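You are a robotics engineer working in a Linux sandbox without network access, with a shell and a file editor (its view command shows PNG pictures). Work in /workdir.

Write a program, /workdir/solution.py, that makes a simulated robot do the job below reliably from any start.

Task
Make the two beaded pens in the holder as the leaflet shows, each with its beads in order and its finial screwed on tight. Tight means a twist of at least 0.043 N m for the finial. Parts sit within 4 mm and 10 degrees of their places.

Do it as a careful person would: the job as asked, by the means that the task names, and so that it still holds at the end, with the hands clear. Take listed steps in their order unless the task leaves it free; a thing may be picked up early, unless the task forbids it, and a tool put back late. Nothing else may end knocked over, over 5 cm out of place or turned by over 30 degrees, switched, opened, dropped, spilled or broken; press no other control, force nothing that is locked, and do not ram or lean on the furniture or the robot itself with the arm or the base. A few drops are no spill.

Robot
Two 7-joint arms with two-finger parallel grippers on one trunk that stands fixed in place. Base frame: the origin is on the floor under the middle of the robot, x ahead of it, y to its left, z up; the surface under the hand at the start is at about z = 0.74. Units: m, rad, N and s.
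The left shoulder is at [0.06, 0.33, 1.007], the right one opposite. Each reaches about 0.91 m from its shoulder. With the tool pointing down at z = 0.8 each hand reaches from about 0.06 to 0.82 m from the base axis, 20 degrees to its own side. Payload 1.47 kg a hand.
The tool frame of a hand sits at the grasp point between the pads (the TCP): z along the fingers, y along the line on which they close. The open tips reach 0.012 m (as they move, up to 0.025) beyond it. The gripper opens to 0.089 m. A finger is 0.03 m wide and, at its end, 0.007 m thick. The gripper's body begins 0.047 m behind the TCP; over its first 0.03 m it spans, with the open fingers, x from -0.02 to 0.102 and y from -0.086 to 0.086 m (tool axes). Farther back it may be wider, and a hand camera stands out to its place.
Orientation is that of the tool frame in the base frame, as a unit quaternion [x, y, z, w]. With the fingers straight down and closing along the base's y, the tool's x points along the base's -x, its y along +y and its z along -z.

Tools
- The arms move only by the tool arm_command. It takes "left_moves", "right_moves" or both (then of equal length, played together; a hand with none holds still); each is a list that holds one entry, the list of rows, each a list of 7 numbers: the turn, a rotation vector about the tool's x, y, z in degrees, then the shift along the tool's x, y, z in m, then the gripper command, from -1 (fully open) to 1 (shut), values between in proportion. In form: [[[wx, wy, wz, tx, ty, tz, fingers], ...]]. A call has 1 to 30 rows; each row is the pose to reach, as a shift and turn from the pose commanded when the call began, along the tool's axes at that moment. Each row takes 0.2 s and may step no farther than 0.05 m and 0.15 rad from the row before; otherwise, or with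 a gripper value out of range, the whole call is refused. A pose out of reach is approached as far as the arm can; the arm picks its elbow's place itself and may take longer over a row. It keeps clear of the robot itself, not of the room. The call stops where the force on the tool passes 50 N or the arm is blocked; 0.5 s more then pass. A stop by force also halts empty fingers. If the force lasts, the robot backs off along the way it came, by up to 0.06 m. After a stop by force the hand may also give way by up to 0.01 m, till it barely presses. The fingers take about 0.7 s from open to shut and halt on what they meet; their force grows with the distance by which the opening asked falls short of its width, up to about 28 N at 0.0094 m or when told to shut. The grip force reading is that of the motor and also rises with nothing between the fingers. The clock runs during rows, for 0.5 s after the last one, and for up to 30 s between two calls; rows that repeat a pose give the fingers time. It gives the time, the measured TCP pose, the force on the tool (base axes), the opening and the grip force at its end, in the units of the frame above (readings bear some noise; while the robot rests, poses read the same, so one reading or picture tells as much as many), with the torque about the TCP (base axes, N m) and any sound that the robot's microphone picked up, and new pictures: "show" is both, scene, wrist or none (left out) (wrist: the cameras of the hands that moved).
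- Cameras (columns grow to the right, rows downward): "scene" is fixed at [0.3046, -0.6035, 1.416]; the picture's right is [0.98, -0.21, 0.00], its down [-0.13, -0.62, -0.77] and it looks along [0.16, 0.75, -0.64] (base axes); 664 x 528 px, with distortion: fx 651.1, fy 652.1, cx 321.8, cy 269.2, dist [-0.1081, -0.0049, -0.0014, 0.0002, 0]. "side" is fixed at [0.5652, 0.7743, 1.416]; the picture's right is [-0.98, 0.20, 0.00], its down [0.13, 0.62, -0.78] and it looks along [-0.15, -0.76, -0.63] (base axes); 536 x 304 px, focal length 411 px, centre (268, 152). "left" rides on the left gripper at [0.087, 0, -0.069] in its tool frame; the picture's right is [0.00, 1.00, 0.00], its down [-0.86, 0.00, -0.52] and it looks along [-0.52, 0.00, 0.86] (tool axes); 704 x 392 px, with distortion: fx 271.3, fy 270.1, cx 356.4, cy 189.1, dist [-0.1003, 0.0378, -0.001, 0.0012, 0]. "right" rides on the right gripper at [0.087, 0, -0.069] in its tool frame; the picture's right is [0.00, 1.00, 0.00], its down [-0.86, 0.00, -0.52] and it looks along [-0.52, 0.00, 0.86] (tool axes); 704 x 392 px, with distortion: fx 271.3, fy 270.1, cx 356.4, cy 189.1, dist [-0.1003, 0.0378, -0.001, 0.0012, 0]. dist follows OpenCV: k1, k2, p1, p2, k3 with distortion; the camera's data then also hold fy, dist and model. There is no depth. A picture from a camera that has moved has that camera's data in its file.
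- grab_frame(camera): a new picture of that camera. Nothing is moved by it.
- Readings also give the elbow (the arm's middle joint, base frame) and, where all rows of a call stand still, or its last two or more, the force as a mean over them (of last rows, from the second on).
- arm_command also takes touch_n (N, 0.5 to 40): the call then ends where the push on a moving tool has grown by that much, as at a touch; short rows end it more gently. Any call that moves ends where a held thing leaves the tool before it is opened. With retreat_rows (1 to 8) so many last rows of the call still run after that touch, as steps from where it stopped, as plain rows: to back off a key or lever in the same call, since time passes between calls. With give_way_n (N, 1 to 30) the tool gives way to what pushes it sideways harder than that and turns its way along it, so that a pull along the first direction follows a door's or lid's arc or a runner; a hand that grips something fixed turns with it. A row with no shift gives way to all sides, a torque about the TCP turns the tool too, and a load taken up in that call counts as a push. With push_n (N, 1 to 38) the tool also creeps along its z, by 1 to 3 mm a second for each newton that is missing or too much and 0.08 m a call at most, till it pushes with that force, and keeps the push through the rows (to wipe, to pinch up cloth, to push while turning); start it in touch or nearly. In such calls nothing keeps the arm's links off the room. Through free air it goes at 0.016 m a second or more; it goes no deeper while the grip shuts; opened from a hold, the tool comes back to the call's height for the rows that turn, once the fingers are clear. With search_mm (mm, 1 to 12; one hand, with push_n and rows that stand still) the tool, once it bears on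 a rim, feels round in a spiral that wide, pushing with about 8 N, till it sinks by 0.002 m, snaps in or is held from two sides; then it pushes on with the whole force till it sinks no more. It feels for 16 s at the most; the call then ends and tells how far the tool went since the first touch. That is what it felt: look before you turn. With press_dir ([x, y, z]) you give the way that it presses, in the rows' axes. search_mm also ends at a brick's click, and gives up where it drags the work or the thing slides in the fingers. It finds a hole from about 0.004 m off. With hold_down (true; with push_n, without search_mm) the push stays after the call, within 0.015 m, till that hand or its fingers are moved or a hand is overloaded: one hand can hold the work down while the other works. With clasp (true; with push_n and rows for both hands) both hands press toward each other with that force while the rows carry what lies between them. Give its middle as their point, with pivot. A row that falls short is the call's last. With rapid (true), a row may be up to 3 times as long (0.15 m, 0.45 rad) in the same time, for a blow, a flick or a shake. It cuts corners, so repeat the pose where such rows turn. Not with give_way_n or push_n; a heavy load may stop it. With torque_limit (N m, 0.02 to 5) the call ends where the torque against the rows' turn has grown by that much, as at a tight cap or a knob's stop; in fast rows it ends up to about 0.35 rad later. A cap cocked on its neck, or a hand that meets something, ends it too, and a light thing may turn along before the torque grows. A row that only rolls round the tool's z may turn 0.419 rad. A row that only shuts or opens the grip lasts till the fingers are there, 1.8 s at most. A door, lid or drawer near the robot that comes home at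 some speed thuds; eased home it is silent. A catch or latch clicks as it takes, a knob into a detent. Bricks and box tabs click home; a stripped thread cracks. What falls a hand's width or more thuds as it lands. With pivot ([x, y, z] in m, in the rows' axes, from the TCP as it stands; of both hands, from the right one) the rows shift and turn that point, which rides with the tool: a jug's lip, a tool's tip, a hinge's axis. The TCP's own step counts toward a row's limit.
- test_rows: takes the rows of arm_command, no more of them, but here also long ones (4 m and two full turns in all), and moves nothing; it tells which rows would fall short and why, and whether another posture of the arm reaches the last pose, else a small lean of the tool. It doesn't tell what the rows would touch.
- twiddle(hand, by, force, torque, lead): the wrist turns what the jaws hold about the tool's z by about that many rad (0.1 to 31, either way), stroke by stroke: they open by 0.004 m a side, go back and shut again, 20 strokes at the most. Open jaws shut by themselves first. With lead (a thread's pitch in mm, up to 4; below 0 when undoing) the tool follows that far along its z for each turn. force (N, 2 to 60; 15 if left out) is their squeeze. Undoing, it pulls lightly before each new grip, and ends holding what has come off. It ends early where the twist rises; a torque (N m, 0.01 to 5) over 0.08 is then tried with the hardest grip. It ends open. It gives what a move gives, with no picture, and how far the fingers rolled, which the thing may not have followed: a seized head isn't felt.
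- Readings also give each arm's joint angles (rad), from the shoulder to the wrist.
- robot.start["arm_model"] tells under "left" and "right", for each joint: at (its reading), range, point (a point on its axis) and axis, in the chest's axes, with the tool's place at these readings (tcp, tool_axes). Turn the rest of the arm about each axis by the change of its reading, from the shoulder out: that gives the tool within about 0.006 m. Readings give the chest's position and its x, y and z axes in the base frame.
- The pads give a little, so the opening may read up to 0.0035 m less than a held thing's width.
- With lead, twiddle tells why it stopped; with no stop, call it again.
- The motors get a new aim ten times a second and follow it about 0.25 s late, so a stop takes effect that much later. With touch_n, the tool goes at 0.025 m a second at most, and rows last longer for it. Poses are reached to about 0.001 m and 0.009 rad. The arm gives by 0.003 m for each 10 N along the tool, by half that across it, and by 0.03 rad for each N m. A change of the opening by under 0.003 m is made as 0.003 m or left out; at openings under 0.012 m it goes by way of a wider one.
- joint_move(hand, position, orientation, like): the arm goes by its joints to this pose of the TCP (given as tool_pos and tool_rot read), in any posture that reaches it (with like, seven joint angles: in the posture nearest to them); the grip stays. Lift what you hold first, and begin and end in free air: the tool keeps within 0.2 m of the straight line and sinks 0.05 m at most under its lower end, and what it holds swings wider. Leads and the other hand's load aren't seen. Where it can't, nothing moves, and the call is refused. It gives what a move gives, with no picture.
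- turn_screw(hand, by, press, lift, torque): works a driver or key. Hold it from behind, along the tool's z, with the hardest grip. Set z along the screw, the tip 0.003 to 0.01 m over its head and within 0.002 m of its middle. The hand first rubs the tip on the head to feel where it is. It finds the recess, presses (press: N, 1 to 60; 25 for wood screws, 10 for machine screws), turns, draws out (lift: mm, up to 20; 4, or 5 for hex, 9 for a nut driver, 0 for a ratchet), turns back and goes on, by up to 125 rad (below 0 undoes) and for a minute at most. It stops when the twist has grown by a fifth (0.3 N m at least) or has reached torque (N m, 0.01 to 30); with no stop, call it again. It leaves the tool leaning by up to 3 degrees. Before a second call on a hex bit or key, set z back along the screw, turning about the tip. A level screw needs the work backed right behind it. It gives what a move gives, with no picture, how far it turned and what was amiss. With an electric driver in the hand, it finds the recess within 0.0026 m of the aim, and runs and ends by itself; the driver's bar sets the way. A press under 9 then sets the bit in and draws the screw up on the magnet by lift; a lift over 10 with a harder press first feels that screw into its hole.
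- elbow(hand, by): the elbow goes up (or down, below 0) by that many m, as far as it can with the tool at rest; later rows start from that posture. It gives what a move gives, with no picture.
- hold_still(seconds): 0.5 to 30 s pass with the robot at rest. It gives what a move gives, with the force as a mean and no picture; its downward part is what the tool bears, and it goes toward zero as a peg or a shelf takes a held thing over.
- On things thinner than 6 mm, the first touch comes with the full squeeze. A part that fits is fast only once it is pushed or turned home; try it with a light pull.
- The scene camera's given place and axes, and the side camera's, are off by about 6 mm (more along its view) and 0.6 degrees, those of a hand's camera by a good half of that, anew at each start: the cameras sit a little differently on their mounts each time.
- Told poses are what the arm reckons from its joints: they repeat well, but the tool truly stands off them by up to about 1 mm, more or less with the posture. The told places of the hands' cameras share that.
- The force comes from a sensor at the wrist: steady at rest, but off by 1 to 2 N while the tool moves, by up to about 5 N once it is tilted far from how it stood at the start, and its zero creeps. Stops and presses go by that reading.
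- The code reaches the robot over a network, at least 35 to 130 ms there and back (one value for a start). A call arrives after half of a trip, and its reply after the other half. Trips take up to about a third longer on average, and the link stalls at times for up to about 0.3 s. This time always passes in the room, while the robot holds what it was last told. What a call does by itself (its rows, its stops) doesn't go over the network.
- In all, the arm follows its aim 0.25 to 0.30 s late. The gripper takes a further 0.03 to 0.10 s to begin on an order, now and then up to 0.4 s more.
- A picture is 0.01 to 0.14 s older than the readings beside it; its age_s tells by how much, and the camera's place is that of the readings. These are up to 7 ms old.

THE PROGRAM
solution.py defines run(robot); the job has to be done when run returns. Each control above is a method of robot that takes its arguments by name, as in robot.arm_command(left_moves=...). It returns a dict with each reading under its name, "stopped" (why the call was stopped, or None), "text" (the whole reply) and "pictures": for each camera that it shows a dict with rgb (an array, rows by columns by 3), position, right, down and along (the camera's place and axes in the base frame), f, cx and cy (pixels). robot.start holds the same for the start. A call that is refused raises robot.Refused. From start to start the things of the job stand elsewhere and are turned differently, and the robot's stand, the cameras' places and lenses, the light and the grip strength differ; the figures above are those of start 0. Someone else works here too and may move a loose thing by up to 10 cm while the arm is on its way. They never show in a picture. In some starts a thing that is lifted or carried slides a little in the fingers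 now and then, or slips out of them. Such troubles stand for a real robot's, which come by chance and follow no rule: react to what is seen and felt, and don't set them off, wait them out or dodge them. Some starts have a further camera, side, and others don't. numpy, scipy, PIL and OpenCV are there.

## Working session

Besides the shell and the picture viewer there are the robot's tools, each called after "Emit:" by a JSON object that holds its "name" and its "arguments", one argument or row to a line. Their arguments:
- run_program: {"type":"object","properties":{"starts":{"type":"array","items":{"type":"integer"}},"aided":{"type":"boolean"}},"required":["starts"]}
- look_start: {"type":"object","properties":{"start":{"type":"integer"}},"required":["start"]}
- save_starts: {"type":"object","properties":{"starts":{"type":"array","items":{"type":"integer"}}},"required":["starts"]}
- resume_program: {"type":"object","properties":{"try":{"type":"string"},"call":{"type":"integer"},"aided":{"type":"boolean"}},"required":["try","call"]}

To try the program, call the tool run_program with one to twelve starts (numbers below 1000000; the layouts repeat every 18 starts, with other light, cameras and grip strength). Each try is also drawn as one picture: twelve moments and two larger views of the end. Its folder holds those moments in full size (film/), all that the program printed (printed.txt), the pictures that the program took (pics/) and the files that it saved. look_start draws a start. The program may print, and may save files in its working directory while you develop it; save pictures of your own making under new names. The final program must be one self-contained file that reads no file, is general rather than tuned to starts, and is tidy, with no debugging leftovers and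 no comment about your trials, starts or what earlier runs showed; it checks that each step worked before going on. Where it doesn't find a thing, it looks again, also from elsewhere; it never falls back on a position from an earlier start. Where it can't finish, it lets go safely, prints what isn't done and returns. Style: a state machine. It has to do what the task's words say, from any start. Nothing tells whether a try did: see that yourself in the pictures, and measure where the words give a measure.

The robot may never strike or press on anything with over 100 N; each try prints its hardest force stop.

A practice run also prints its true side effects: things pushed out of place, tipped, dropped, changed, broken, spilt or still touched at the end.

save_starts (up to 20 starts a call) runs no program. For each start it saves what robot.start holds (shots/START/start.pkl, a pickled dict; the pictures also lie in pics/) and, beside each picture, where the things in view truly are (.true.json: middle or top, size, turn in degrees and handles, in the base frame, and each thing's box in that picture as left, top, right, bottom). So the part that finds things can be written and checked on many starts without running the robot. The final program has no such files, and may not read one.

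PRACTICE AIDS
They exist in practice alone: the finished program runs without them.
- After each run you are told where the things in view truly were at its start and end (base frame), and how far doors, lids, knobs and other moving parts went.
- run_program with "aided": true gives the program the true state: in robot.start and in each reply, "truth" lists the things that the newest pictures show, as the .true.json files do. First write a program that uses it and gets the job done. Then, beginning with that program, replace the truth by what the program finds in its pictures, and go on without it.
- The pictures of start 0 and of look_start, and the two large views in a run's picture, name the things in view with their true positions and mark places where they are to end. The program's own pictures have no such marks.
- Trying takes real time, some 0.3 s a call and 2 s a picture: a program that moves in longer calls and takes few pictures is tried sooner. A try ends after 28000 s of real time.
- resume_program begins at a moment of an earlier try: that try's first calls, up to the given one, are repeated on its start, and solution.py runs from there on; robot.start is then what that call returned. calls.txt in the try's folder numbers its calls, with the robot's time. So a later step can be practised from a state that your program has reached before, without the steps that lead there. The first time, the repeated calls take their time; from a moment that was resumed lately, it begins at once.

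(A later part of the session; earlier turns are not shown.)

View /workdir/tmp/a.png

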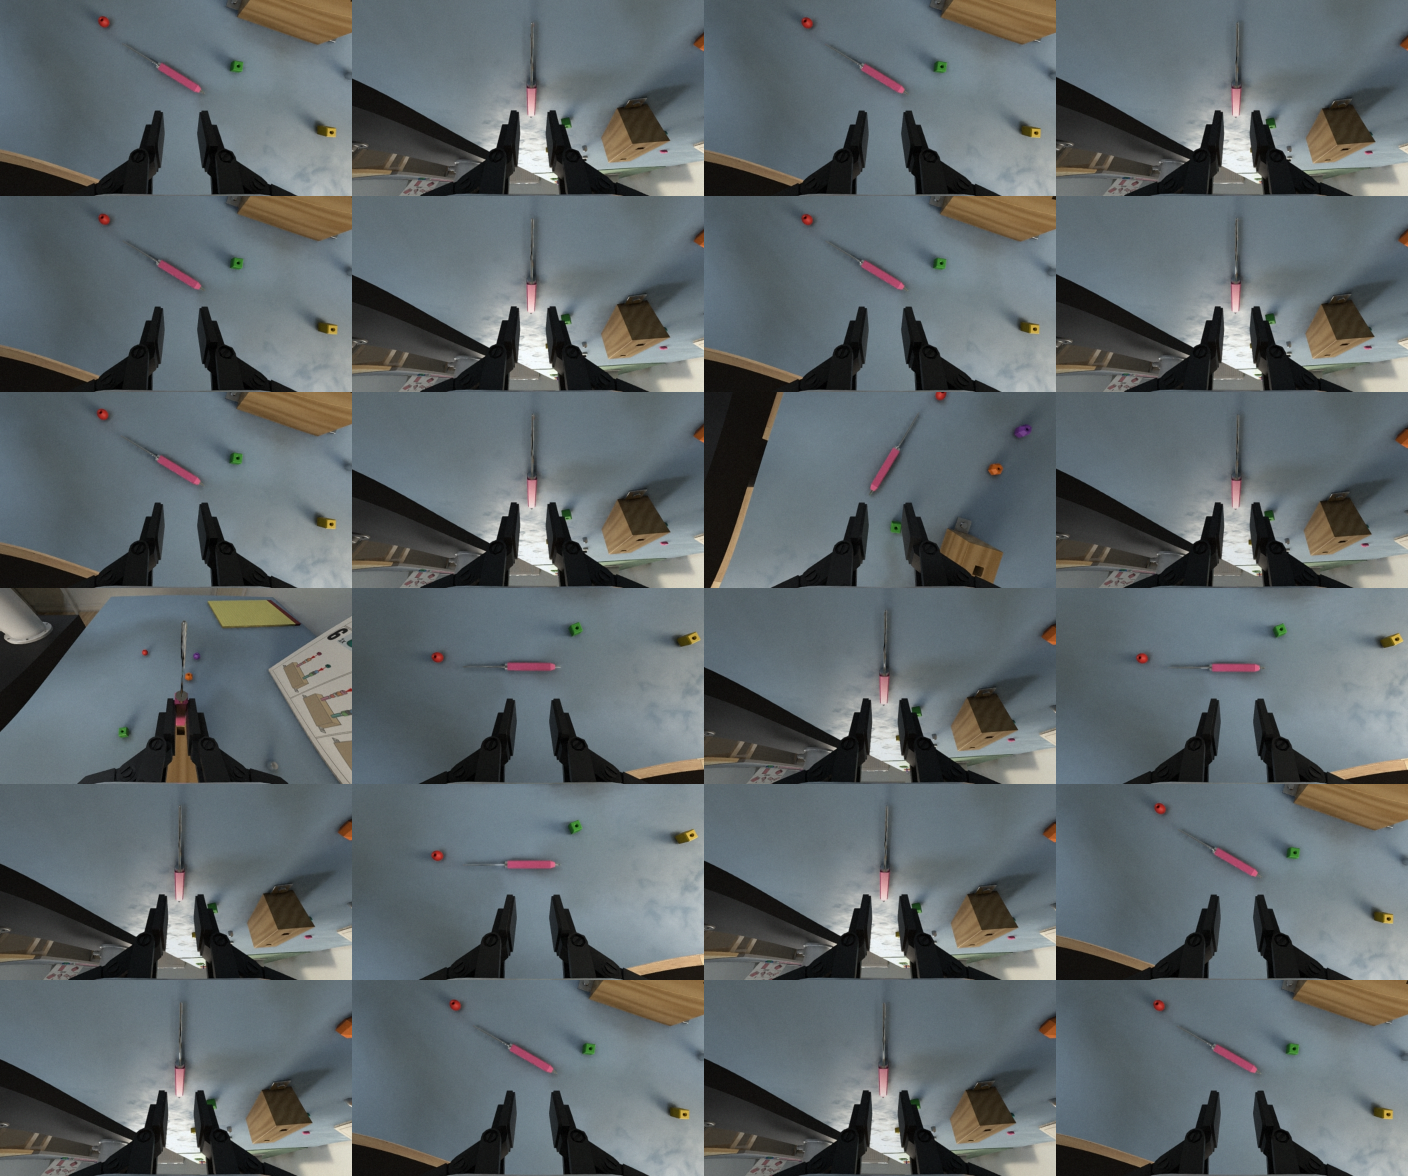

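```bash
cd /workdir && ls && wc -l src/*.py && cat build.sh && cat src/h_job.py
```

```text
__pycache__
build.sh
dev.py
e1.py
e2.py
e3.py
lib0.py
pics
runs
shots
sim.py
solution.py
src
start0
t1.py
t10.py
t11.py
t12.py
t13.py
t14.py
t15.py
t16.py
t17.py
t2.py
t3.py
t4.py
t5.py
t6.py
t7.py
t8.py
t9.py
t_grip.py
t_hold.py
t_kin.py
t_pen.py
t_q.py
tmp
tmp_v1.py
truth.py
x4.py
x5.py
x6.py
x7.py
x_common.py
  147 src/a_base.py
  389 src/b_arm.py
  153 src/c_holder.py
   60 src/d_leaflet.py
  127 src/e_parts.py
  264 src/f_seeing.py
  133 src/f_seeing2.py
  224 src/g_grasps.py
  380 src/h_job.py
 1877 total
#!/bin/bash
# usage: build.sh extra files
cat src/[a-y]_*.py "$@" > solution.py


# ---------------------------------------------------------------- the job

FINIAL_PITCH = 0.0008
RUN_DOWN_TORQUE, FINAL_TORQUE = 0.08, 0.1
LEAST_ROLL, MOST_ROLL = 24, 75         # a finial meets its stop after about six turns
MOST_TRIES, MOST_SETBACKS = 16, 14     # for one part
SURVEY_TARGETS = {"left": [(0.40, 0.27), (0.64, 0.27), (0.64, 0.05), (0.40, 0.05)],
                  "right": [(0.40, -0.36), (0.66, -0.36), (0.64, -0.14), (0.40, -0.14)]}
# Views of the holder that fix a camera's mount: roll of the wrist, distance, pitch, and the holder's place in the picture.
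CALIBRATION_VIEWS = [(-125, 0.17, 0, (0, -0.05)), (-60, 0.26, 0, (0.35, -0.15)), (10, 0.17, 10, (-0.2, -0.05)),
                     (70, 0.24, 15, (-0.3, -0.2)), (130, 0.19, -10, (0.2, -0.1))]
# Offsets at which a part is tried in turn, away from the hand's camera and across.
FEELING = 0.0022 * np.array([(0, 0), (1, 0), (-1, 0), (0, 1), (0, -1), (2, 0), (-2, 0), (1, 1), (-1, -1), (1, -1), (-1, 1)])


class State(Enum):
    FIND_HOLDER = auto()
    CALIBRATE = auto()
    CHOOSE = auto()
    SEARCH = auto()
    LOCATE = auto()
    PICK = auto()
    SET_ASIDE = auto()
    ALIGN = auto()
    INSERT = auto()
    THREAD = auto()
    START_FINIAL = auto()
    TIGHTEN = auto()
    VERIFY = auto()
    RECOVER = auto()
    FINISH = auto()
    DONE = auto()


class Job:
    """A state machine; each state is the method of its name and gives the next state."""

    def __init__(self, robot):
        self.robot = robot
        self.arms = [Arm(robot, "left"), Arm(robot, "right")]
        self.bench = Bench()
        self.planner = Planner(self.bench, self.arms)
        self.eyes = Eyes(self.bench)
        self.surveyed = False
        self.setbacks = 0
        self.arm = self.arms[1]  # the arm at work; the other one is parked
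        self.part = None         # the part being dealt with
        self.grasp = None        # how it was taken
        self.held = None         # its pose in the tool's frame
        self.aside = None        # where it is to be put down instead of being mounted
        self.target = None       # the stance that has it at the mouth of its hole, or at its rod's top
        self.way_out = None      # the stance to go back to while the hand is close to things
        self.rolled = 0.0        # how far a finial has been screwed on
        self.tight = False

    def run(self):
        state = State.FIND_HOLDER
        while state is not State.DONE:
            try:
                state = getattr(self, state.name.lower())()
            except (Trouble, self.robot.Refused) as trouble:
                print(f"{self.part or 'survey'}, {state.name.lower().replace('_', ' ')}: {trouble}")
                self.setbacks += 1
                if state is State.FINISH:
                    state = State.DONE
                else:
                    state = State.RECOVER if self.setbacks <= MOST_SETBACKS else State.FINISH
        undone = [str(part) for part in self.bench.loose()]
        print("Not done: " + ", ".join(undone) if undone else "Both pens are made.")

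    # -- shared moves

    def park(self):
        arm = self.arm
        arm.travel(Stance(np.array([0.32, -0.48 * arm.side, 1.03]), -100 * DEG * arm.side), self.bench.obstacles(), LOOKING_OPENING)

    def use(self, arm):
        if arm is not self.arm:
            self.park()
        self.arm = arm

    def look_at(self, target, distance, **options):
        """A hand camera's view of a point, or None where no hand can get one."""
        for arm, stance in self.planner.viewpoints(target, distance, self.arm, **options):
            self.use(arm)
            arm.travel(stance, self.bench.obstacles(), LOOKING_OPENING)
            return arm.look()
        return None

    def holds_part(self):
        return abs(self.arm.opening - self.part.shape.width) < 0.003

    def check_grip(self):
        if not self.holds_part():
            raise Trouble(f"the fingers stand at {self.arm.opening / MM:.1f} mm")

    def let_go(self, slack=0.012):
        self.arm.set_opening(self.part.shape.width + slack)
        self.arm.load, self.held = np.zeros((0, 4)), None

    def back_out(self):
        way_out, self.way_out = self.way_out, None
        if way_out is not None:
            self.arm.move(way_out)

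    def lose(self, below):
        """The part is somewhere on the table, probably near a point."""
        self.part.pose = Pose(np.array([below[0], below[1], TABLE + self.part.shape.width / 2]), lying_pose(0, 0, 0, 0).r)
        self.part.certainty = 0.0

    def tries_round_target(self):
        return (self.target.shifted(about_z(self.target.yaw) @ [dx, dy, 0]) for dx, dy in FEELING)

    def twist(self, angle, torque):
        """Screws the finial on; True where it has met that torque."""
        arm = self.arm
        arm.read(self.robot.twiddle(hand=arm.name, by=angle, force=20, torque=torque, lead=FINIAL_PITCH / MM))
        arm.aim, arm.asked_opening = arm.pose, arm.opening
        arm.load, self.held = np.zeros((0, 4)), None
        self.rolled += arm.reply["fingers rolled"]
        if arm.opening < FINIAL.width + 0.002:
            raise Trouble("the fingers no longer find it")
        return "twist" in (arm.stopped or "")

    # -- states

    def find_holder(self):
        start = self.robot.start
        views = [View(start["pictures"]["scene"])]
        views += [with_hand(View(start["pictures"][arm.name]), start[arm.name + "_grip_width"]) for arm in self.arms]
        holder, agreement = find_holder(views)
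        for y in (-0.3, -0.15, 0.0):
            if agreement > 0.3 and not self.setbacks:
                break
            self.use(self.arms[1])
            self.arm.travel(Stance(np.array([0.42, y, 1.03]), 0.0, -15 * DEG), Obstacles(), LOOKING_OPENING)
            views.append(self.arm.look())
            holder, agreement = find_holder(views)
        self.bench.set_fixtures(holder, find_leaflet(views, holder))
        return State.CALIBRATE

    def calibrate(self):
        """Each hand looks over its side of the table, and at the holder from several sides."""
        bench, views = self.bench, []
        for arm in self.arms:
            self.use(arm)
            wide = [self.look_at(np.array([x, y, TABLE + 0.07]), 0.21, arms=[arm]) for x, y in SURVEY_TARGETS[arm.name]]
            offset = bench.holder.p - arm.kinematics.shoulder
            facing = math.atan2(offset[1], offset[0]) + math.pi
            close = []
            for roll, distance, pitch, aside in CALIBRATION_VIEWS:
                stance = viewing(bench.holder.apply(HOLDER_HEIGHT * UP), facing - arm.side * roll * DEG, pitch * DEG, distance, aside)
                stance = arm.drawn_in(stance, TABLE)
                if arm.way_down(stance, bench.obstacles(), Bulk(LOOKING_OPENING)):
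                    arm.travel(stance, bench.obstacles(), LOOKING_OPENING)
                    close.append(arm.look())
            arm.holder, arm.mount, share = fit_holder(close, bench.holder, np.zeros(6))
            if len(close) < 3 or share < 0.7:
                raise Trouble("the holder is not seen well enough")
            for view in filter(None, wide + close):
                view.set_mount(arm.mount)
                views.append(with_hand(view, LOOKING_OPENING))
            bench.set_fixtures(arm.holder, bench.leaflet)
        bench.set_fixtures(bench.holder, find_leaflet(views, bench.holder))
        self.eyes.survey(views)
        self.surveyed, self.setbacks = True, 0
        return State.CHOOSE

    def choose(self):
        """Doubtful parts are looked at first, and those that the standing pens would hem in are moved; then the leaflet's order holds."""
        loose = self.bench.loose()
        if not loose:
            return State.FINISH
        early = []
        if loose[0].shape is BARREL:
            early = chain((part for part in loose if part.certainty < TURNED_UP and part.tries < 2),
                          (part for part in loose if part.tries < 4 and self.planner.hemmed_in(part)))
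        self.part = next(iter(early), loose[0])
        self.part.tries += 1
        self.target, self.rolled, self.tight = None, 0.0, False
        if self.part.tries > MOST_TRIES:
            return State.FINISH
        return State.LOCATE if self.part.certainty > 0 else State.SEARCH

    def search(self):
        """Looks over the table, beginning where the part was last."""
        part = self.part
        last = np.append((part.pose or self.bench.holder).p[:2], TABLE + 0.07)
        places = level_grid([0.62, 0.02], 0.28, 0.49, 0.14, last[2]).reshape(-1, 3)
        for place in [last, *sorted(places, key=lambda place: np.linalg.norm(place - last))]:
            view = self.look_at(place, 0.18)
            if view and part in self.eyes.scan(view, place, 0.15):
                return State.LOCATE
        self.eyes.mirages.clear()
        part.tries += MOST_TRIES // 3
        raise Trouble("it is nowhere to be seen")

    def locate(self):
        part = self.part
        before, middle = part.pose, part.pose.apply(part.shape.middle)
        view = self.look_at(middle, 0.2, turned_by=(0, 1.2, -1.2)[self.setbacks % 3])
        if view is None:
            raise Trouble("no hand can get a view of it")
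        if part not in self.eyes.scan(view, middle, 0.12):
            if not part.confirmed:
                self.eyes.mirages.append(before.p)
            part.certainty, part.confirmed = 0.0, False
            return State.CHOOSE
        part.confirmed = np.linalg.norm(part.pose.p - before.p) < 0.025
        part.certainty = max(part.certainty, TURNED_UP)
        return State.PICK if part.confirmed else State.CHOOSE

    def pick(self):
        part, bench = self.part, self.bench
        if part is not bench.loose()[0] and not self.planner.hemmed_in(part):
            return State.CHOOSE
        grasp, self.aside = self.planner.way_to_take(part, part is bench.loose()[0], self.arm)
        self.use(grasp.arm)
        arm, pose = grasp.arm, part.pose
        arm.travel(grasp.above, bench.obstacles(), grasp.opening)
        self.eyes.scan(arm.look(), pose.apply(part.shape.middle), 0.07, tolerance=0.0045 if part.shape is BARREL else 0.003)
        if part.pose is not pose or part.certainty == 0 or grasp.gap(bench.obstacles(without=[part])) < 0.0005:
            part.certainty = max(part.certainty, STILL_THERE)
            return State.CHOOSE
        self.grasp, self.way_out = grasp, grasp.above
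        self.planner.fumbled.append(grasp.stance)
        if not (arm.move(grasp.stance.toward(grasp.above, 0.35), touch_n=5) and arm.move(grasp.stance, stride=0.002, touch_n=4)):
            if arm.pose.p[2] > grasp.stance.p[2] + 0.002:
                raise Trouble("the fingers met something")
            arm.move(arm.stance.shifted(0.001 * UP))
        held = gripped(arm.pose.inverse() @ pose)
        arm.set_opening(0)
        self.check_grip()
        self.planner.fumbled.pop()
        self.held, arm.load = held, part.balls(held)
        self.back_out()
        self.check_grip()
        return State.SET_ASIDE if self.aside else State.ALIGN

    def set_aside(self):
        arm, part, there = self.arm, self.part, self.aside
        self.target = None
        arm.travel(there.above, self.bench.obstacles(without=[part]))
        self.check_grip()
        self.way_out = there.above
        arm.move(there.stance.toward(there.above, 0.3))
        arm.move(there.stance, stride=0.002, touch_n=3)
        part.pose = there.stance.pose @ self.held
        self.let_go()
        self.back_out()
        return State.CHOOSE

    def align(self):
        arm, part = self.arm, self.part
        stance = self.planner.delivery(part, arm, self.held)
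        if stance is None:
            raise Trouble("it cannot be brought to its place")
        arm.travel(stance, self.bench.obstacles(without=[part]))
        self.check_grip()
        view = arm.look()
        held = self.eyes.in_hand(view, part, self.held)
        mouth = self.planner.mouth(part, arm)
        if part.shape is not BARREL:
            mouth = self.eyes.rod_top(view, part, mouth, arm.holder)
        self.target = Stance.placing(held.apply(entering_end(part)), mouth, stance.yaw, stance.pitch)
        self.way_out = self.target.shifted(HOVER * UP)
        return {BARREL.name: State.INSERT, FINIAL.name: State.START_FINIAL}.get(part.shape.name, State.THREAD)

    def insert(self):
        arm = self.arm
        for over in islice(self.tries_round_target(), 7):
            arm.move(over.shifted(0.008 * UP))
            if arm.move(over.shifted(-PEN_ENTRY * UP), stride=0.002, touch_n=6) or arm.pose.p[2] < over.p[2] - 0.032:
                break
            arm.move(over.shifted(0.008 * UP))
        else:
            raise Trouble("it does not go into the hole")
        self.let_go(0.018)
        self.way_out = arm.stance.shifted(-0.06 * arm.aim.r[:, 2])
        self.back_out()
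        return State.VERIFY

    def thread(self):
        arm = self.arm
        for over in self.tries_round_target():
            arm.move(over.shifted(0.005 * UP))
            if arm.move(over.shifted(-0.009 * UP), stride=0.001, touch_n=2.5):
                break
            arm.move(over.shifted(0.005 * UP))
        else:
            raise Trouble("it does not go onto the rod")
        self.way_out = over.shifted(HOVER * UP)
        arm.move(over.shifted(-self.planner.depth(self.part) * UP), stride=0.004, touch_n=4)
        self.let_go()
        self.back_out()
        return State.VERIFY

    def start_finial(self):
        """The finial is set on the rod, and lifted a little: where it has taken, the pen comes along."""
        arm = self.arm
        for over in self.tries_round_target():
            arm.move(over.shifted(0.003 * UP))
            touched = not arm.move(over.shifted(-0.007 * UP), stride=0.001, touch_n=2)
            low, before = arm.stance, arm.look()
            arm.move(low.shifted(0.003 * UP))
            if touched and self.eyes.pen_follows(before, arm.look(), self.part, arm.holder):
                arm.move(low, stride=0.001, touch_n=3)
                self.target = low
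                return State.TIGHTEN
        raise Trouble("it does not take on the rod")

    def tighten(self):
        arm = self.arm
        if self.held is None:
            arm.travel(self.target.shifted(HOVER * UP), self.bench.obstacles(without=[self.part]), FINIAL.width + 0.01)
        self.way_out = self.target.shifted(HOVER * UP)
        while not self.tight:
            if self.rolled > MOST_ROLL:
                self.rolled = LEAST_ROLL
                raise Trouble("it does not get tight")
            if self.held is None:
                arm.move(self.target.shifted(-min(self.rolled / (2 * math.pi), 6) * FINIAL_PITCH * UP))
            if self.twist(14, RUN_DOWN_TORQUE) and self.twist(2, FINAL_TORQUE):
                if self.rolled < LEAST_ROLL:
                    raise Trouble("it jams on the thread")
                self.tight = True
        self.way_out = arm.stance.shifted(0.025 * UP)
        self.back_out()
        return State.VERIFY

    def verify(self):
        arm, part = self.arm, self.part
        seat = self.bench.seat(part, arm.holder).p
        part.pose, part.certainty = self.bench.seat(part), 0.0
        if not self.eyes.is_mounted(arm.look(), part, arm.holder):
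            view = self.look_at(seat, 0.16, arms=[arm], pitches=(0, -10), turned_by=1.0)
            if view is None or not self.eyes.is_mounted(view, part, arm.holder):
                self.lose(seat)
                self.target = None
                raise Trouble("it is not in its place")
        if part.shape is FINIAL and not self.tight:
            return State.TIGHTEN
        part.mounted, self.setbacks = True, 0
        return State.CHOOSE

    def recover(self):
        """Gets clear of things; a part still held is put back where it was taken."""
        arm = self.arm
        if not self.surveyed:
            return State.FIND_HOLDER
        if self.held is not None:
            arm.set_opening(0)
            if self.holds_part():
                self.back_out()
                self.aside = self.grasp
                return State.SET_ASIDE
            self.lose(arm.pose.apply(self.held.p))
        if self.way_out is not None:
            self.let_go()
        arm.load, self.held = np.zeros((0, 4)), None
        self.back_out()
        return State.VERIFY if self.target is not None else State.CHOOSE

    def finish(self):
        """Whatever is still held is lowered until it touches, and let go."""
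        arm = self.arm
        if self.held is not None:
            above = arm.stance
            arm.move(above.shifted((self.grasp.stance.p[2] - above.p[2]) * UP), stride=0.005, touch_n=3)
            self.let_go()
            self.way_out = above
        self.back_out()
        self.park()
        return State.DONE


def run(robot):
    Job(robot).run()
```

```bash
cd /workdir && cat src/a_base.py src/b_arm.py
```

```text
import math
from dataclasses import dataclass, field
from enum import Enum, auto
from itertools import chain, islice

import cv2
import numpy as np
from scipy import ndimage
from scipy.optimize import least_squares, minimize
from scipy.spatial.transform import Rotation

MM = 0.001
DEG = math.pi / 180
UP = np.array([0.0, 0.0, 1.0])
TABLE = 0.74


# ---------------------------------------------------------------- geometry

def unit(v):
    v = np.asarray(v, float)
    return v / np.maximum(np.linalg.norm(v, axis=-1, keepdims=True), 1e-12)


def turn(rotvec):
    return cv2.Rodrigues(np.asarray(rotvec, float))[0]


def rotvec(rot):
    return Rotation.from_matrix(rot).as_rotvec()


def about_z(angle):
    c, s = math.cos(angle), math.sin(angle)
    return np.array([[c, -s, 0], [s, c, 0], [0, 0, 1.0]])


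def about_y(angle):
    c, s = math.cos(angle), math.sin(angle)
    return np.array([[c, 0, s], [0, 1.0, 0], [-s, 0, c]])


def heading(angle):
    return np.array([math.cos(angle), math.sin(angle), 0.0])


def wrap(angle, period=2 * math.pi):
    return (angle + period / 2) % period - period / 2


def tool_rot(yaw, pitch=0.0):
    """Fingers down; yaw 0 has the camera on the robot's side, pitch swings the fingers toward the camera's side."""
    return about_z(yaw) @ np.diag([-1.0, 1.0, -1.0]) @ about_y(pitch)


def ring(radius, z, count=24, phase=0.0):
    a = phase + 2 * math.pi * np.arange(count) / count
    return np.stack([radius * np.cos(a), radius * np.sin(a), np.full(count, z)], 1)


def box_corners(low, high):
    return np.array([[x, y, z] for x in (low[0], high[0]) for y in (low[1], high[1]) for z in (low[2], high[2])], float)


@dataclass
class Pose:
    p: np.ndarray
    r: np.ndarray = field(default_factory=lambda: np.eye(3))

    def __matmul__(self, other):
        return Pose(self.p + self.r @ other.p, self.r @ other.r)

    def apply(self, points):
        return np.asarray(points, float) @ self.r.T + self.p

    def inverse(self):
        return Pose(-self.r.T @ self.p, self.r.T)

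    def shifted(self, offset):
        return Pose(self.p + offset, self.r)

    def toward(self, other, share):
        return Pose(self.p + share * (other.p - self.p), self.r @ turn(share * rotvec(self.r.T @ other.r)))


# ---------------------------------------------------------------- cameras

class View:
    """A picture with its camera; mount is the camera's true pose in its told frame (shift, rotation vector)."""

    def __init__(self, picture, mount=None):
        self.rgb = np.asarray(picture["rgb"])[:, :, :3].astype(np.float32)
        axes = np.stack([picture["right"], picture["down"], picture["along"]], 1).astype(float)
        left, _, right = np.linalg.svd(axes)
        self.told = Pose(np.array(picture["position"], float), left @ right)
        self.focal = np.array([picture["f"], picture.get("fy", picture["f"])], float)
        self.centre = np.array([picture["cx"], picture["cy"]], float)
        self.dist = np.array(picture.get("dist", [0.0] * 5), float)
        self.hidden = np.zeros(self.rgb.shape[:2], np.float32)
        self.slopes = None
        self.set_mount(np.zeros(6) if mount is None else mount)

    def set_mount(self, mount):
        self.pose = self.told @ Pose(np.asarray(mount[:3]), turn(mount[3:]))

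    def project(self, points):
        local = (np.asarray(points, float) - self.pose.p) @ self.pose.r
        depth = np.maximum(local[..., 2], 0.005)
        x, y = local[..., 0] / depth, local[..., 1] / depth
        k1, k2, p1, p2, k3 = self.dist
        rr = np.minimum(x * x + y * y, 3.0)
        gain = 1 + rr * (k1 + rr * (k2 + rr * k3))
        u = x * gain + 2 * p1 * x * y + p2 * (rr + 2 * x * x)
        v = y * gain + p1 * (rr + 2 * y * y) + 2 * p2 * x * y
        return np.stack([u, v], -1) * self.focal + self.centre

    def rays(self, pixels):
        pixels = np.asarray(pixels, float)
        normal = ((pixels - self.centre) / self.focal).reshape(-1, 1, 2)
        flat = cv2.undistortPointsIter(normal, np.eye(3), self.dist, None, None, (cv2.TERM_CRITERIA_COUNT, 20, 0))
        local = np.concatenate([flat.reshape(pixels.shape), np.ones(pixels.shape[:-1] + (1,))], -1)
        return unit(local @ self.pose.r.T)

    def on_level(self, pixels, z):
        rays = self.rays(pixels)
        return self.pose.p + rays * ((z - self.pose.p[2]) / np.minimum(rays[..., 2:], -0.01))

    def scale(self, point):
        """Pixels per metre at a point."""
        return self.focal[0] / max((point - self.pose.p) @ self.pose.r[:, 2], 0.005)

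    def sample(self, pixels, image=None, border=0.0):
        image = self.rgb if image is None else image
        at = np.asarray(pixels, np.float32)
        grid = at.reshape(-1, at.shape[-2], 2) if at.ndim > 1 else at.reshape(1, 1, 2)
        out = cv2.remap(image, grid, None, cv2.INTER_LINEAR, borderMode=cv2.BORDER_CONSTANT, borderValue=[border] * 3)
        return out.reshape(at.shape[:-1] + image.shape[2:])

    def sees(self, pixels):
        return self.sample(pixels, self.hidden, border=1.0) < 0.05

    def hide(self, points, grow=2):
        """Marks the convex body through these points as an obstruction."""
        outline = cv2.convexHull(np.round(self.project(points)).astype(np.int32))
        cv2.fillConvexPoly(self.hidden, outline, 1.0)
        if grow:
            cv2.polylines(self.hidden, [outline], True, 1.0, 2 * grow)


# ---------------------------------------------------------------- the arms

FULL_OPENING = 0.089
TIP = 0.025            # reach of the fingertips beyond the TCP at small openings
WRIST_ROLL = 2.7       # usable roll of the wrist to either side
CAMERA = Pose(np.array([0.0869, 0.0, -0.0694]), np.array([[0, -0.8558, -0.5173], [1, 0, 0], [0, -0.5173, 0.8558]]))


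class Kinematics:
    def __init__(self, model, chest):
        self.at = np.array(model["at"], float)
        self.limits = np.array(model["range"], float)
        self.points = chest.apply(model["point"])
        self.axes = unit(np.array(model["axis"], float) @ chest.r.T)
        left, _, right = np.linalg.svd(np.array(model["tool_axes"], float).T)
        self.tool = chest @ Pose(np.array(model["tcp"], float), left @ right)
        self.shoulder = self.points[0]

    def forward(self, joints):
        """The tool's pose, a point on each joint's axis, and the axes."""
        rot, shift = np.eye(3), np.zeros(3)
        points, axes = np.empty((7, 3)), np.empty((7, 3))
        for i in range(7):
            points[i], axes[i] = rot @ self.points[i] + shift, rot @ self.axes[i]
            rot = rot @ turn(self.axes[i] * (joints[i] - self.at[i]))
            shift = points[i] - rot @ self.points[i]
        return Pose(rot @ self.tool.p + shift, rot @ self.tool.r), points, axes

    def solve(self, goal, joints, rounds=8):
        """Least joint motion to the goal, as the controller does it; None where that fails."""
        joints = np.array(joints, float)
        for _ in range(rounds):
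            pose, points, axes = self.forward(joints)
            error = np.concatenate([goal.p - pose.p, 0.3 * cv2.Rodrigues(goal.r @ pose.r.T)[0].ravel()])
            if error @ error < 1e-6:
                inside = np.all(joints > self.limits[:, 0] + 0.08) and np.all(joints < self.limits[:, 1] - 0.08)
                return joints if inside and joints[3] > 0.62 else None
            jacobian = np.vstack([np.cross(axes, pose.p - points).T, 0.3 * axes.T])
            step = jacobian.T @ np.linalg.solve(jacobian @ jacobian.T + 1e-4 * np.eye(6), error)
            joints += step * min(1.0, 0.4 / max(np.abs(step).max(), 1e-9))
        return None


@dataclass
class Stance:
    """Where a hand stands; the line on which its fingers close is always level."""
    p: np.ndarray
    yaw: float
    pitch: float = 0.0

    @property
    def pose(self):
        return Pose(self.p, tool_rot(self.yaw, self.pitch))

    def shifted(self, offset):
        return Stance(self.p + offset, self.yaw, self.pitch)

    def toward(self, other, share):
        return Stance(self.p + share * (other.p - self.p), self.yaw + share * (other.yaw - self.yaw),
                      self.pitch + share * (other.pitch - self.pitch))

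    def steps_to(self, other, stride=0.035, swing=0.13):
        angle = math.hypot(other.yaw - self.yaw, other.pitch - self.pitch)
        count = max(1, math.ceil(np.linalg.norm(other.p - self.p) / stride), math.ceil(angle / swing))
        return [self.toward(other, (i + 1) / count) for i in range(count)]

    @staticmethod
    def placing(tool_point, at, yaw, pitch=0.0):
        """The stance that brings a point of the tool frame to a place."""
        return Stance(at - tool_rot(yaw, pitch) @ np.asarray(tool_point, float), yaw, pitch)

    @staticmethod
    def of(pose):
        yaw = math.atan2(-pose.r[0, 1], pose.r[1, 1])
        fingers = about_z(-yaw) @ pose.r[:, 2]
        return Stance(pose.p, yaw, math.atan2(-fingers[0], -fingers[2]))


def tip_reach(opening):
    """How far the fingertips stand beyond the TCP; they swing on links of 55 mm."""
    return TIP - 0.055 + math.sqrt(0.055 ** 2 - (opening / 2 - 0.009) ** 2)


def gripper_boxes(opening):
    """The hand as boxes (low and high corners) in its tool frame."""
    half, tip = opening / 2, tip_reach(opening)
    boxes = []
    for sign in (-1, 1):
        for inner, outer, back, front in ((0, 0.008, 0.022, 0), (0, 0.016, 0.036, 0.022), (0, 0.028, 0.075, 0.036)):
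            ys = sorted([sign * (half + inner), sign * (half + outer)])
            boxes.append([[-0.016, ys[0], tip - back], [0.016, ys[1], tip - front]])
    wide = 0.05 + 0.41 * opening
    boxes += [[[-0.016, -wide, -0.09], [0.016, wide, -0.028]],
              [[-0.028, -0.052, -0.08], [0.028, 0.052, -0.047]],
              [[-0.04, -0.052, -0.2], [0.04, 0.052, -0.08]],
              [[-0.066, -0.026, -0.13], [-0.03, 0.026, -0.075]],
              [[0.066, -0.024, -0.108], [0.106, 0.024, -0.056]],
              [[0.03, -0.012, -0.135], [0.08, 0.012, -0.085]]]
    return np.array(boxes)


def outside_by(points, low, high):
    return np.sqrt((np.maximum(np.maximum(low - points, points - high), 0) ** 2).sum(-1))


def balls_at(points, radius):
    points = np.asarray(points, float).reshape(-1, 3)
    return np.column_stack([points, np.broadcast_to(radius, len(points))])


class Block:
    """A box in its own frame, with small balls along its edges."""

    def __init__(self, pose, low, high, spacing):
        self.pose, self.low, self.high = pose, np.array(low, float), np.array(high, float)
        self.corners = pose.apply(box_corners(low, high))
        edges = [(self.corners[i], self.corners[i | bit]) for i in range(8) for bit in (1, 2, 4) if not i & bit]
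        points = [np.linspace(a, b, 2 + int(np.linalg.norm(b - a) / spacing)) for a, b in edges]
        self.edges = balls_at(np.vstack(points), spacing / 8)

    def gap_to(self, balls):
        return float((outside_by((balls[:, :3] - self.pose.p) @ self.pose.r, self.low, self.high) - balls[:, 3]).min())


class Obstacles:
    """What stands on the table, as blocks and balls (x, y, z, radius)."""

    def __init__(self, blocks=(), balls=()):
        self.blocks = list(blocks)
        self.balls = np.vstack([np.zeros((0, 4)), *balls])
        self.with_edges = np.vstack([self.balls] + [block.edges for block in self.blocks])

    def gap_to_hand(self, pose, opening):
        boxes = gripper_boxes(opening)
        corners = balls_at(pose.apply(np.where(box_corners([0] * 3, [1] * 3), boxes[:, None, 1], boxes[:, None, 0])), -1e-4)
        gaps = [0.05] + [block.gap_to(corners) - 2e-4 for block in self.blocks]
        local = (self.with_edges[:, :3] - pose.p) @ pose.r
        near = outside_by(local, boxes[:, 0].min(0), boxes[:, 1].max(0)) < 0.04
        if near.any():
            gaps.append((outside_by(local[near, None], boxes[:, 0], boxes[:, 1]).min(1) - self.with_edges[near, 3]).min())
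        return float(min(gaps))

    def gap_to_balls(self, balls):
        if not len(balls):
            return 0.05
        apart = np.linalg.norm(self.balls[:, None, :3] - balls[None, :, :3], axis=2) - self.balls[:, 3:] - balls[None, :, 3]
        return min([float(apart.min(initial=0.05))] + [block.gap_to(balls) for block in self.blocks])

    def gap_to_arm(self, pose, points):
        flange = pose.apply([0, 0, -0.2])
        links = [points[3] + t * (points[5] - points[3]) for t in (0, 0.25, 0.5, 0.75, 1)] + [flange, pose.apply([0, 0, -0.25])]
        balls = balls_at(links, [0.065, 0.06, 0.06, 0.06, 0.065, 0.045, 0.05])
        return min(self.gap_to_balls(balls), float((balls[:, 2] - balls[:, 3]).min()) - TABLE - 0.01)

    def hide_from(self, eye, target, radius):
        """Whether something stands in the line of sight."""
        shares = np.linspace(0.02 / np.linalg.norm(eye - target), 1, 40)[:, None]
        return self.gap_to_balls(balls_at(target + shares * (eye - target), radius * (1 - shares[:, 0]))) <= 0


@dataclass
class Bulk:
    """How wide a hand is open, and what it carries, as balls in its tool frame."""
    opening: float
    load: np.ndarray = field(default_factory=lambda: np.zeros((0, 4)))

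    @property
    def cruising_height(self):
        return 1.06 if len(self.load) > 1 else 1.0


def lowest_of_hand(pose, opening):
    boxes = gripper_boxes(opening)
    return pose.p[2] + float(np.minimum(boxes[:, 0] * pose.r[2], boxes[:, 1] * pose.r[2]).sum(1).min())


def with_hand(view, opening):
    """Adds the tool's pose to a hand camera's view and marks the fingers in it."""
    view.hidden[:] = 0
    view.tool = view.told @ CAMERA.inverse()
    for low, high in gripper_boxes(opening)[:6]:
        view.hide(view.tool.apply(box_corners(low, high)), grow=2)
    view.hide(view.tool.apply(box_corners([-0.016, -0.07, -0.06], [0.016, 0.07, -0.03])))
    return view


class Trouble(Exception):
    """A step did not go as planned."""


class Arm:
    def __init__(self, robot, name):
        start = robot.start
        self.robot, self.name = robot, name
        self.side = 1 if name == "right" else -1
        chest = Pose(np.array(start["chest position"], float), np.array(start["chest axes"], float).T)
        self.kinematics = Kinematics(start["arm_model"][name], chest)
        self.mount = np.zeros(6)
        self.holder = None
        self.asked_opening = FULL_OPENING
        self.load = np.zeros((0, 4))
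        self.read(start)
        self.aim = self.pose

    # -- readings

    def read(self, reply):
        name = self.name
        self.reply = reply
        self.pose = Pose(np.array(reply[name + "_tool_pos"], float), Rotation.from_quat(reply[name + "_tool_rot"]).as_matrix())
        self.joints = np.array(reply[name + "_joint angles"], float)
        self.force = np.array(reply[name + "_ft_force"], float)
        self.torque = np.array(reply[name + "_wrist_torque"], float)
        self.opening = float(reply[name + "_grip_width"])
        self.stopped = reply["stopped"]

    @property
    def stance(self):
        return Stance.of(self.aim)

    def look(self):
        view = View(self.robot.grab_frame(camera=self.name)["pictures"][self.name], self.mount)
        return with_hand(view, self.opening)

    # -- moves

    def follow(self, poses, opening=None, **options):
        """Runs through the poses, one a row; False where a touch that was asked for ended it."""
        if opening is not None:
            self.asked_opening = opening
        fingers = float(np.clip(1 - 2 * self.asked_opening / FULL_OPENING, -1, 1))
        for first in range(0, len(poses), 30):
            chunk = poses[first:first + 30]
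            steps = [self.aim.inverse() @ pose for pose in chunk]
            rows = [[*map(float, rotvec(step.r) / DEG), *map(float, step.p), fingers] for step in steps]
            self.read(self.robot.arm_command(**{self.name + "_moves": [rows]}, **options))
            if not self.arrived(chunk[-1], np.linalg.norm(steps[-1].p) > 0.004 and not options):
                if self.stopped and "touch_n" in options and not self.lost_load:
                    return False
                raise Trouble(f"the {self.name} hand did not arrive ({self.stopped or 'it fell short'})")
        return True

    def arrived(self, goal, unloaded):
        """Keeps track of the commanded pose, which the readings follow only in small steps."""
        astray = np.linalg.norm(self.pose.p - goal.p) > 0.005 or np.linalg.norm(rotvec(self.pose.r.T @ goal.r)) > 0.04
        if self.stopped or astray:
            self.aim = self.pose
            return False
        self.aim = goal.toward(self.pose, 0.25) if unloaded else goal
        return True

    @property
    def lost_load(self):
        return self.asked_opening == 0 and (self.opening < 0.006 or "left the tool" in (self.stopped or ""))

    def move(self, *stances, opening=None, stride=0.035, **options):
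        here = self.stance
        offset = (stances[0].yaw - here.yaw) - wrap(stances[0].yaw - here.yaw)
        here = Stance(here.p, here.yaw + offset, here.pitch)
        poses = []
        for stance in stances:
            poses += [step.pose for step in here.steps_to(stance, stride)]
            here = stance
        return self.follow(poses, opening, **options)

    def set_opening(self, opening):
        return self.follow([self.aim], opening)

    # -- planning

    def roll(self, stance):
        """The wrist's roll from its middle, where the camera faces away from the shoulder."""
        offset = stance.p - self.kinematics.shoulder
        return wrap(stance.yaw - math.atan2(offset[1], offset[0]) - math.pi)

    def posture(self, stance):
        """Joints that reach the stance with the elbow up and the wrist well bent, or None."""
        wrist = stance.pose.apply([0, 0, -0.25])
        offset = wrist - self.kinematics.shoulder
        azimuth = math.atan2(offset[1], offset[0])
        roll = wrap(stance.yaw - azimuth - math.pi)
        if np.linalg.norm(offset) > 0.73 or abs(roll) > WRIST_ROLL:
            return None
        joints = [self.side * azimuth, 0.5, 0, 1.7, 0, 1.0, -self.side * roll]
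        for pitch in np.linspace(0, stance.pitch, 1 + math.ceil(abs(stance.pitch) / 0.3)):
            joints = self.kinematics.solve(Stance.placing([0, 0, -0.25], wrist, stance.yaw, pitch).pose, joints, rounds=20)
            if joints is None:
                return None
        return joints if joints[5] > 0.28 else None

    def clear_at(self, pose, joints, obstacles, bulk, margin):
        load = balls_at(pose.apply(bulk.load[:, :3]), bulk.load[:, 3])
        return (lowest_of_hand(pose, bulk.opening) >= TABLE + margin and np.all(load[:, 2] - load[:, 3] >= TABLE + margin)
                and obstacles.gap_to_hand(pose, bulk.opening) >= margin and obstacles.gap_to_balls(load) >= margin
                and obstacles.gap_to_arm(pose, self.kinematics.forward(joints)[1]) >= 0.005)

    def trace(self, stances, joints, obstacles, bulk):
        """The joints at the end of the way through the stances, or None where it is out of reach or not clear."""
        first, last = stances[0].p, stances[-1].p
        for before, after in zip(stances, stances[1:]):
            for step in before.steps_to(after, 0.015, 0.13):
                from_end = min(np.linalg.norm(step.p - first), np.linalg.norm(step.p - last))
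                previous, joints = joints, self.kinematics.solve(step.pose, joints)
                if joints is None or np.abs(joints - previous).max() > 0.3:
                    return None
                if not self.clear_at(step.pose, joints, obstacles, bulk, min(0.015, 0.0005 + 0.15 * from_end)):
                    return None
        return joints

    def drawn_in(self, stance, z):
        """The stance lifted to a height, and drawn toward the shoulder as far as the reach asks."""
        high = Stance(np.array([stance.p[0], stance.p[1], max(z, stance.p[2])]), stance.yaw, stance.pitch)
        wrist = high.pose.apply([0, 0, -0.25]) - self.kinematics.shoulder
        beyond = np.linalg.norm(wrist[:2]) - 0.07 - math.sqrt(max(0.62 ** 2 - wrist[2] ** 2, 0.01))
        return high.shifted(-unit(wrist * [1, 1, 0]) * max(beyond, 0))

    def ways(self, start, end):
        """Ways from one stance to another, the plainest first."""
        yield [start, end]
        for z in (0.87, 0.96, 1.03):
            up, down = self.drawn_in(start, z), self.drawn_in(end, z)
            yield from ([start, up, end], [start, down, end], [start, up, down, end])
        for z in (0.96, 1.03):
            for pitches in ((start.pitch, end.pitch), (0.0, 0.0)):
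                out, back = (stance.shifted(-0.06 * stance.pose.r[:, 2]) for stance in (start, end))
                up, down = (self.drawn_in(Stance(stance.p, stance.yaw, pitch), z) for stance, pitch in zip((out, back), pitches))
                yield [start, out, self.drawn_in(out, z), up, down, self.drawn_in(back, z), back, end]

    def plan(self, goal, obstacles, bulk, start=None, joints=None):
        """Stances that lead to the goal through free air and the joints there, or None."""
        start = self.stance if start is None else start
        joints = self.joints if joints is None else joints
        nearest = start.yaw + wrap(goal.yaw - start.yaw)
        yaws = sorted((nearest + k * 2 * math.pi for k in (-1, 0, 1)),
                      key=lambda yaw: abs(joints[6] - self.side * (yaw - start.yaw)))[:2]
        for yaw in yaws:
            if abs(joints[6] - self.side * (yaw - start.yaw)) > 4.4:
                continue
            for way in self.ways(start, Stance(goal.p, yaw, goal.pitch)):
                arrival = self.trace(way, joints, obstacles, bulk)
                if arrival is not None:
                    return way, arrival
        return None

    def way_down(self, goal, obstacles, bulk):
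        """A stance high over the goal from which it can be reached, with its joints; None where there is none."""
        joints = self.posture(goal)
        if joints is None or not self.clear_at(goal.pose, joints, obstacles, bulk, 0.001):
            return None
        for high in (self.drawn_in(goal, bulk.cruising_height), self.drawn_in(Stance(goal.p, goal.yaw), bulk.cruising_height)):
            joints = self.posture(high)
            if joints is not None and self.plan(goal, obstacles, bulk, high, joints) is not None:
                return high, joints
        return None

    def travel(self, goal, obstacles, opening=None):
        """Goes to the goal through free air."""
        bulk = Bulk(max(opening or 0, self.opening), self.load)
        plan = self.plan(goal, obstacles, bulk)
        wanted = self.posture(goal)
        if plan is None or (wanted is not None and np.abs(plan[1] - wanted).max() > 1.0):
            self.change_posture(goal, obstacles, bulk)
            plan = self.plan(goal, obstacles, bulk)
        if plan is None:
            raise Trouble(f"there is no clear way for the {self.name} hand")
        self.move(*plan[0], opening=opening)

    def change_posture(self, goal, obstacles, bulk):
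        """Rises, then swings by the joints to stand high over the goal with the elbow up."""
        high, wanted = self.way_down(goal, obstacles, bulk) or (None, None)
        here = self.stance
        rises = [self.drawn_in(here, bulk.cruising_height), self.drawn_in(Stance(here.p, here.yaw), bulk.cruising_height),
                 here.shifted(0.1 * UP), here.shifted(0.05 * UP), here]
        for above in rises if high else ():
            rise = self.plan(above, obstacles, bulk)
            if rise is None or not all(self.clear_at(self.kinematics.forward(joints)[0], joints, obstacles, bulk, 0.025)
                                       for joints in np.linspace(rise[1], wanted, 30)):
                continue
            self.move(*rise[0])
            try:
                self.read(self.robot.joint_move(hand=self.name, position=high.p.tolist(), like=wanted.tolist(),
                                                orientation=Rotation.from_matrix(high.pose.r).as_quat().tolist()))
            except self.robot.Refused:
                continue
            if not self.arrived(high.pose, True) and self.stopped:
                raise Trouble(f"the {self.name} hand did not arrive ({self.stopped})")
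            return
```

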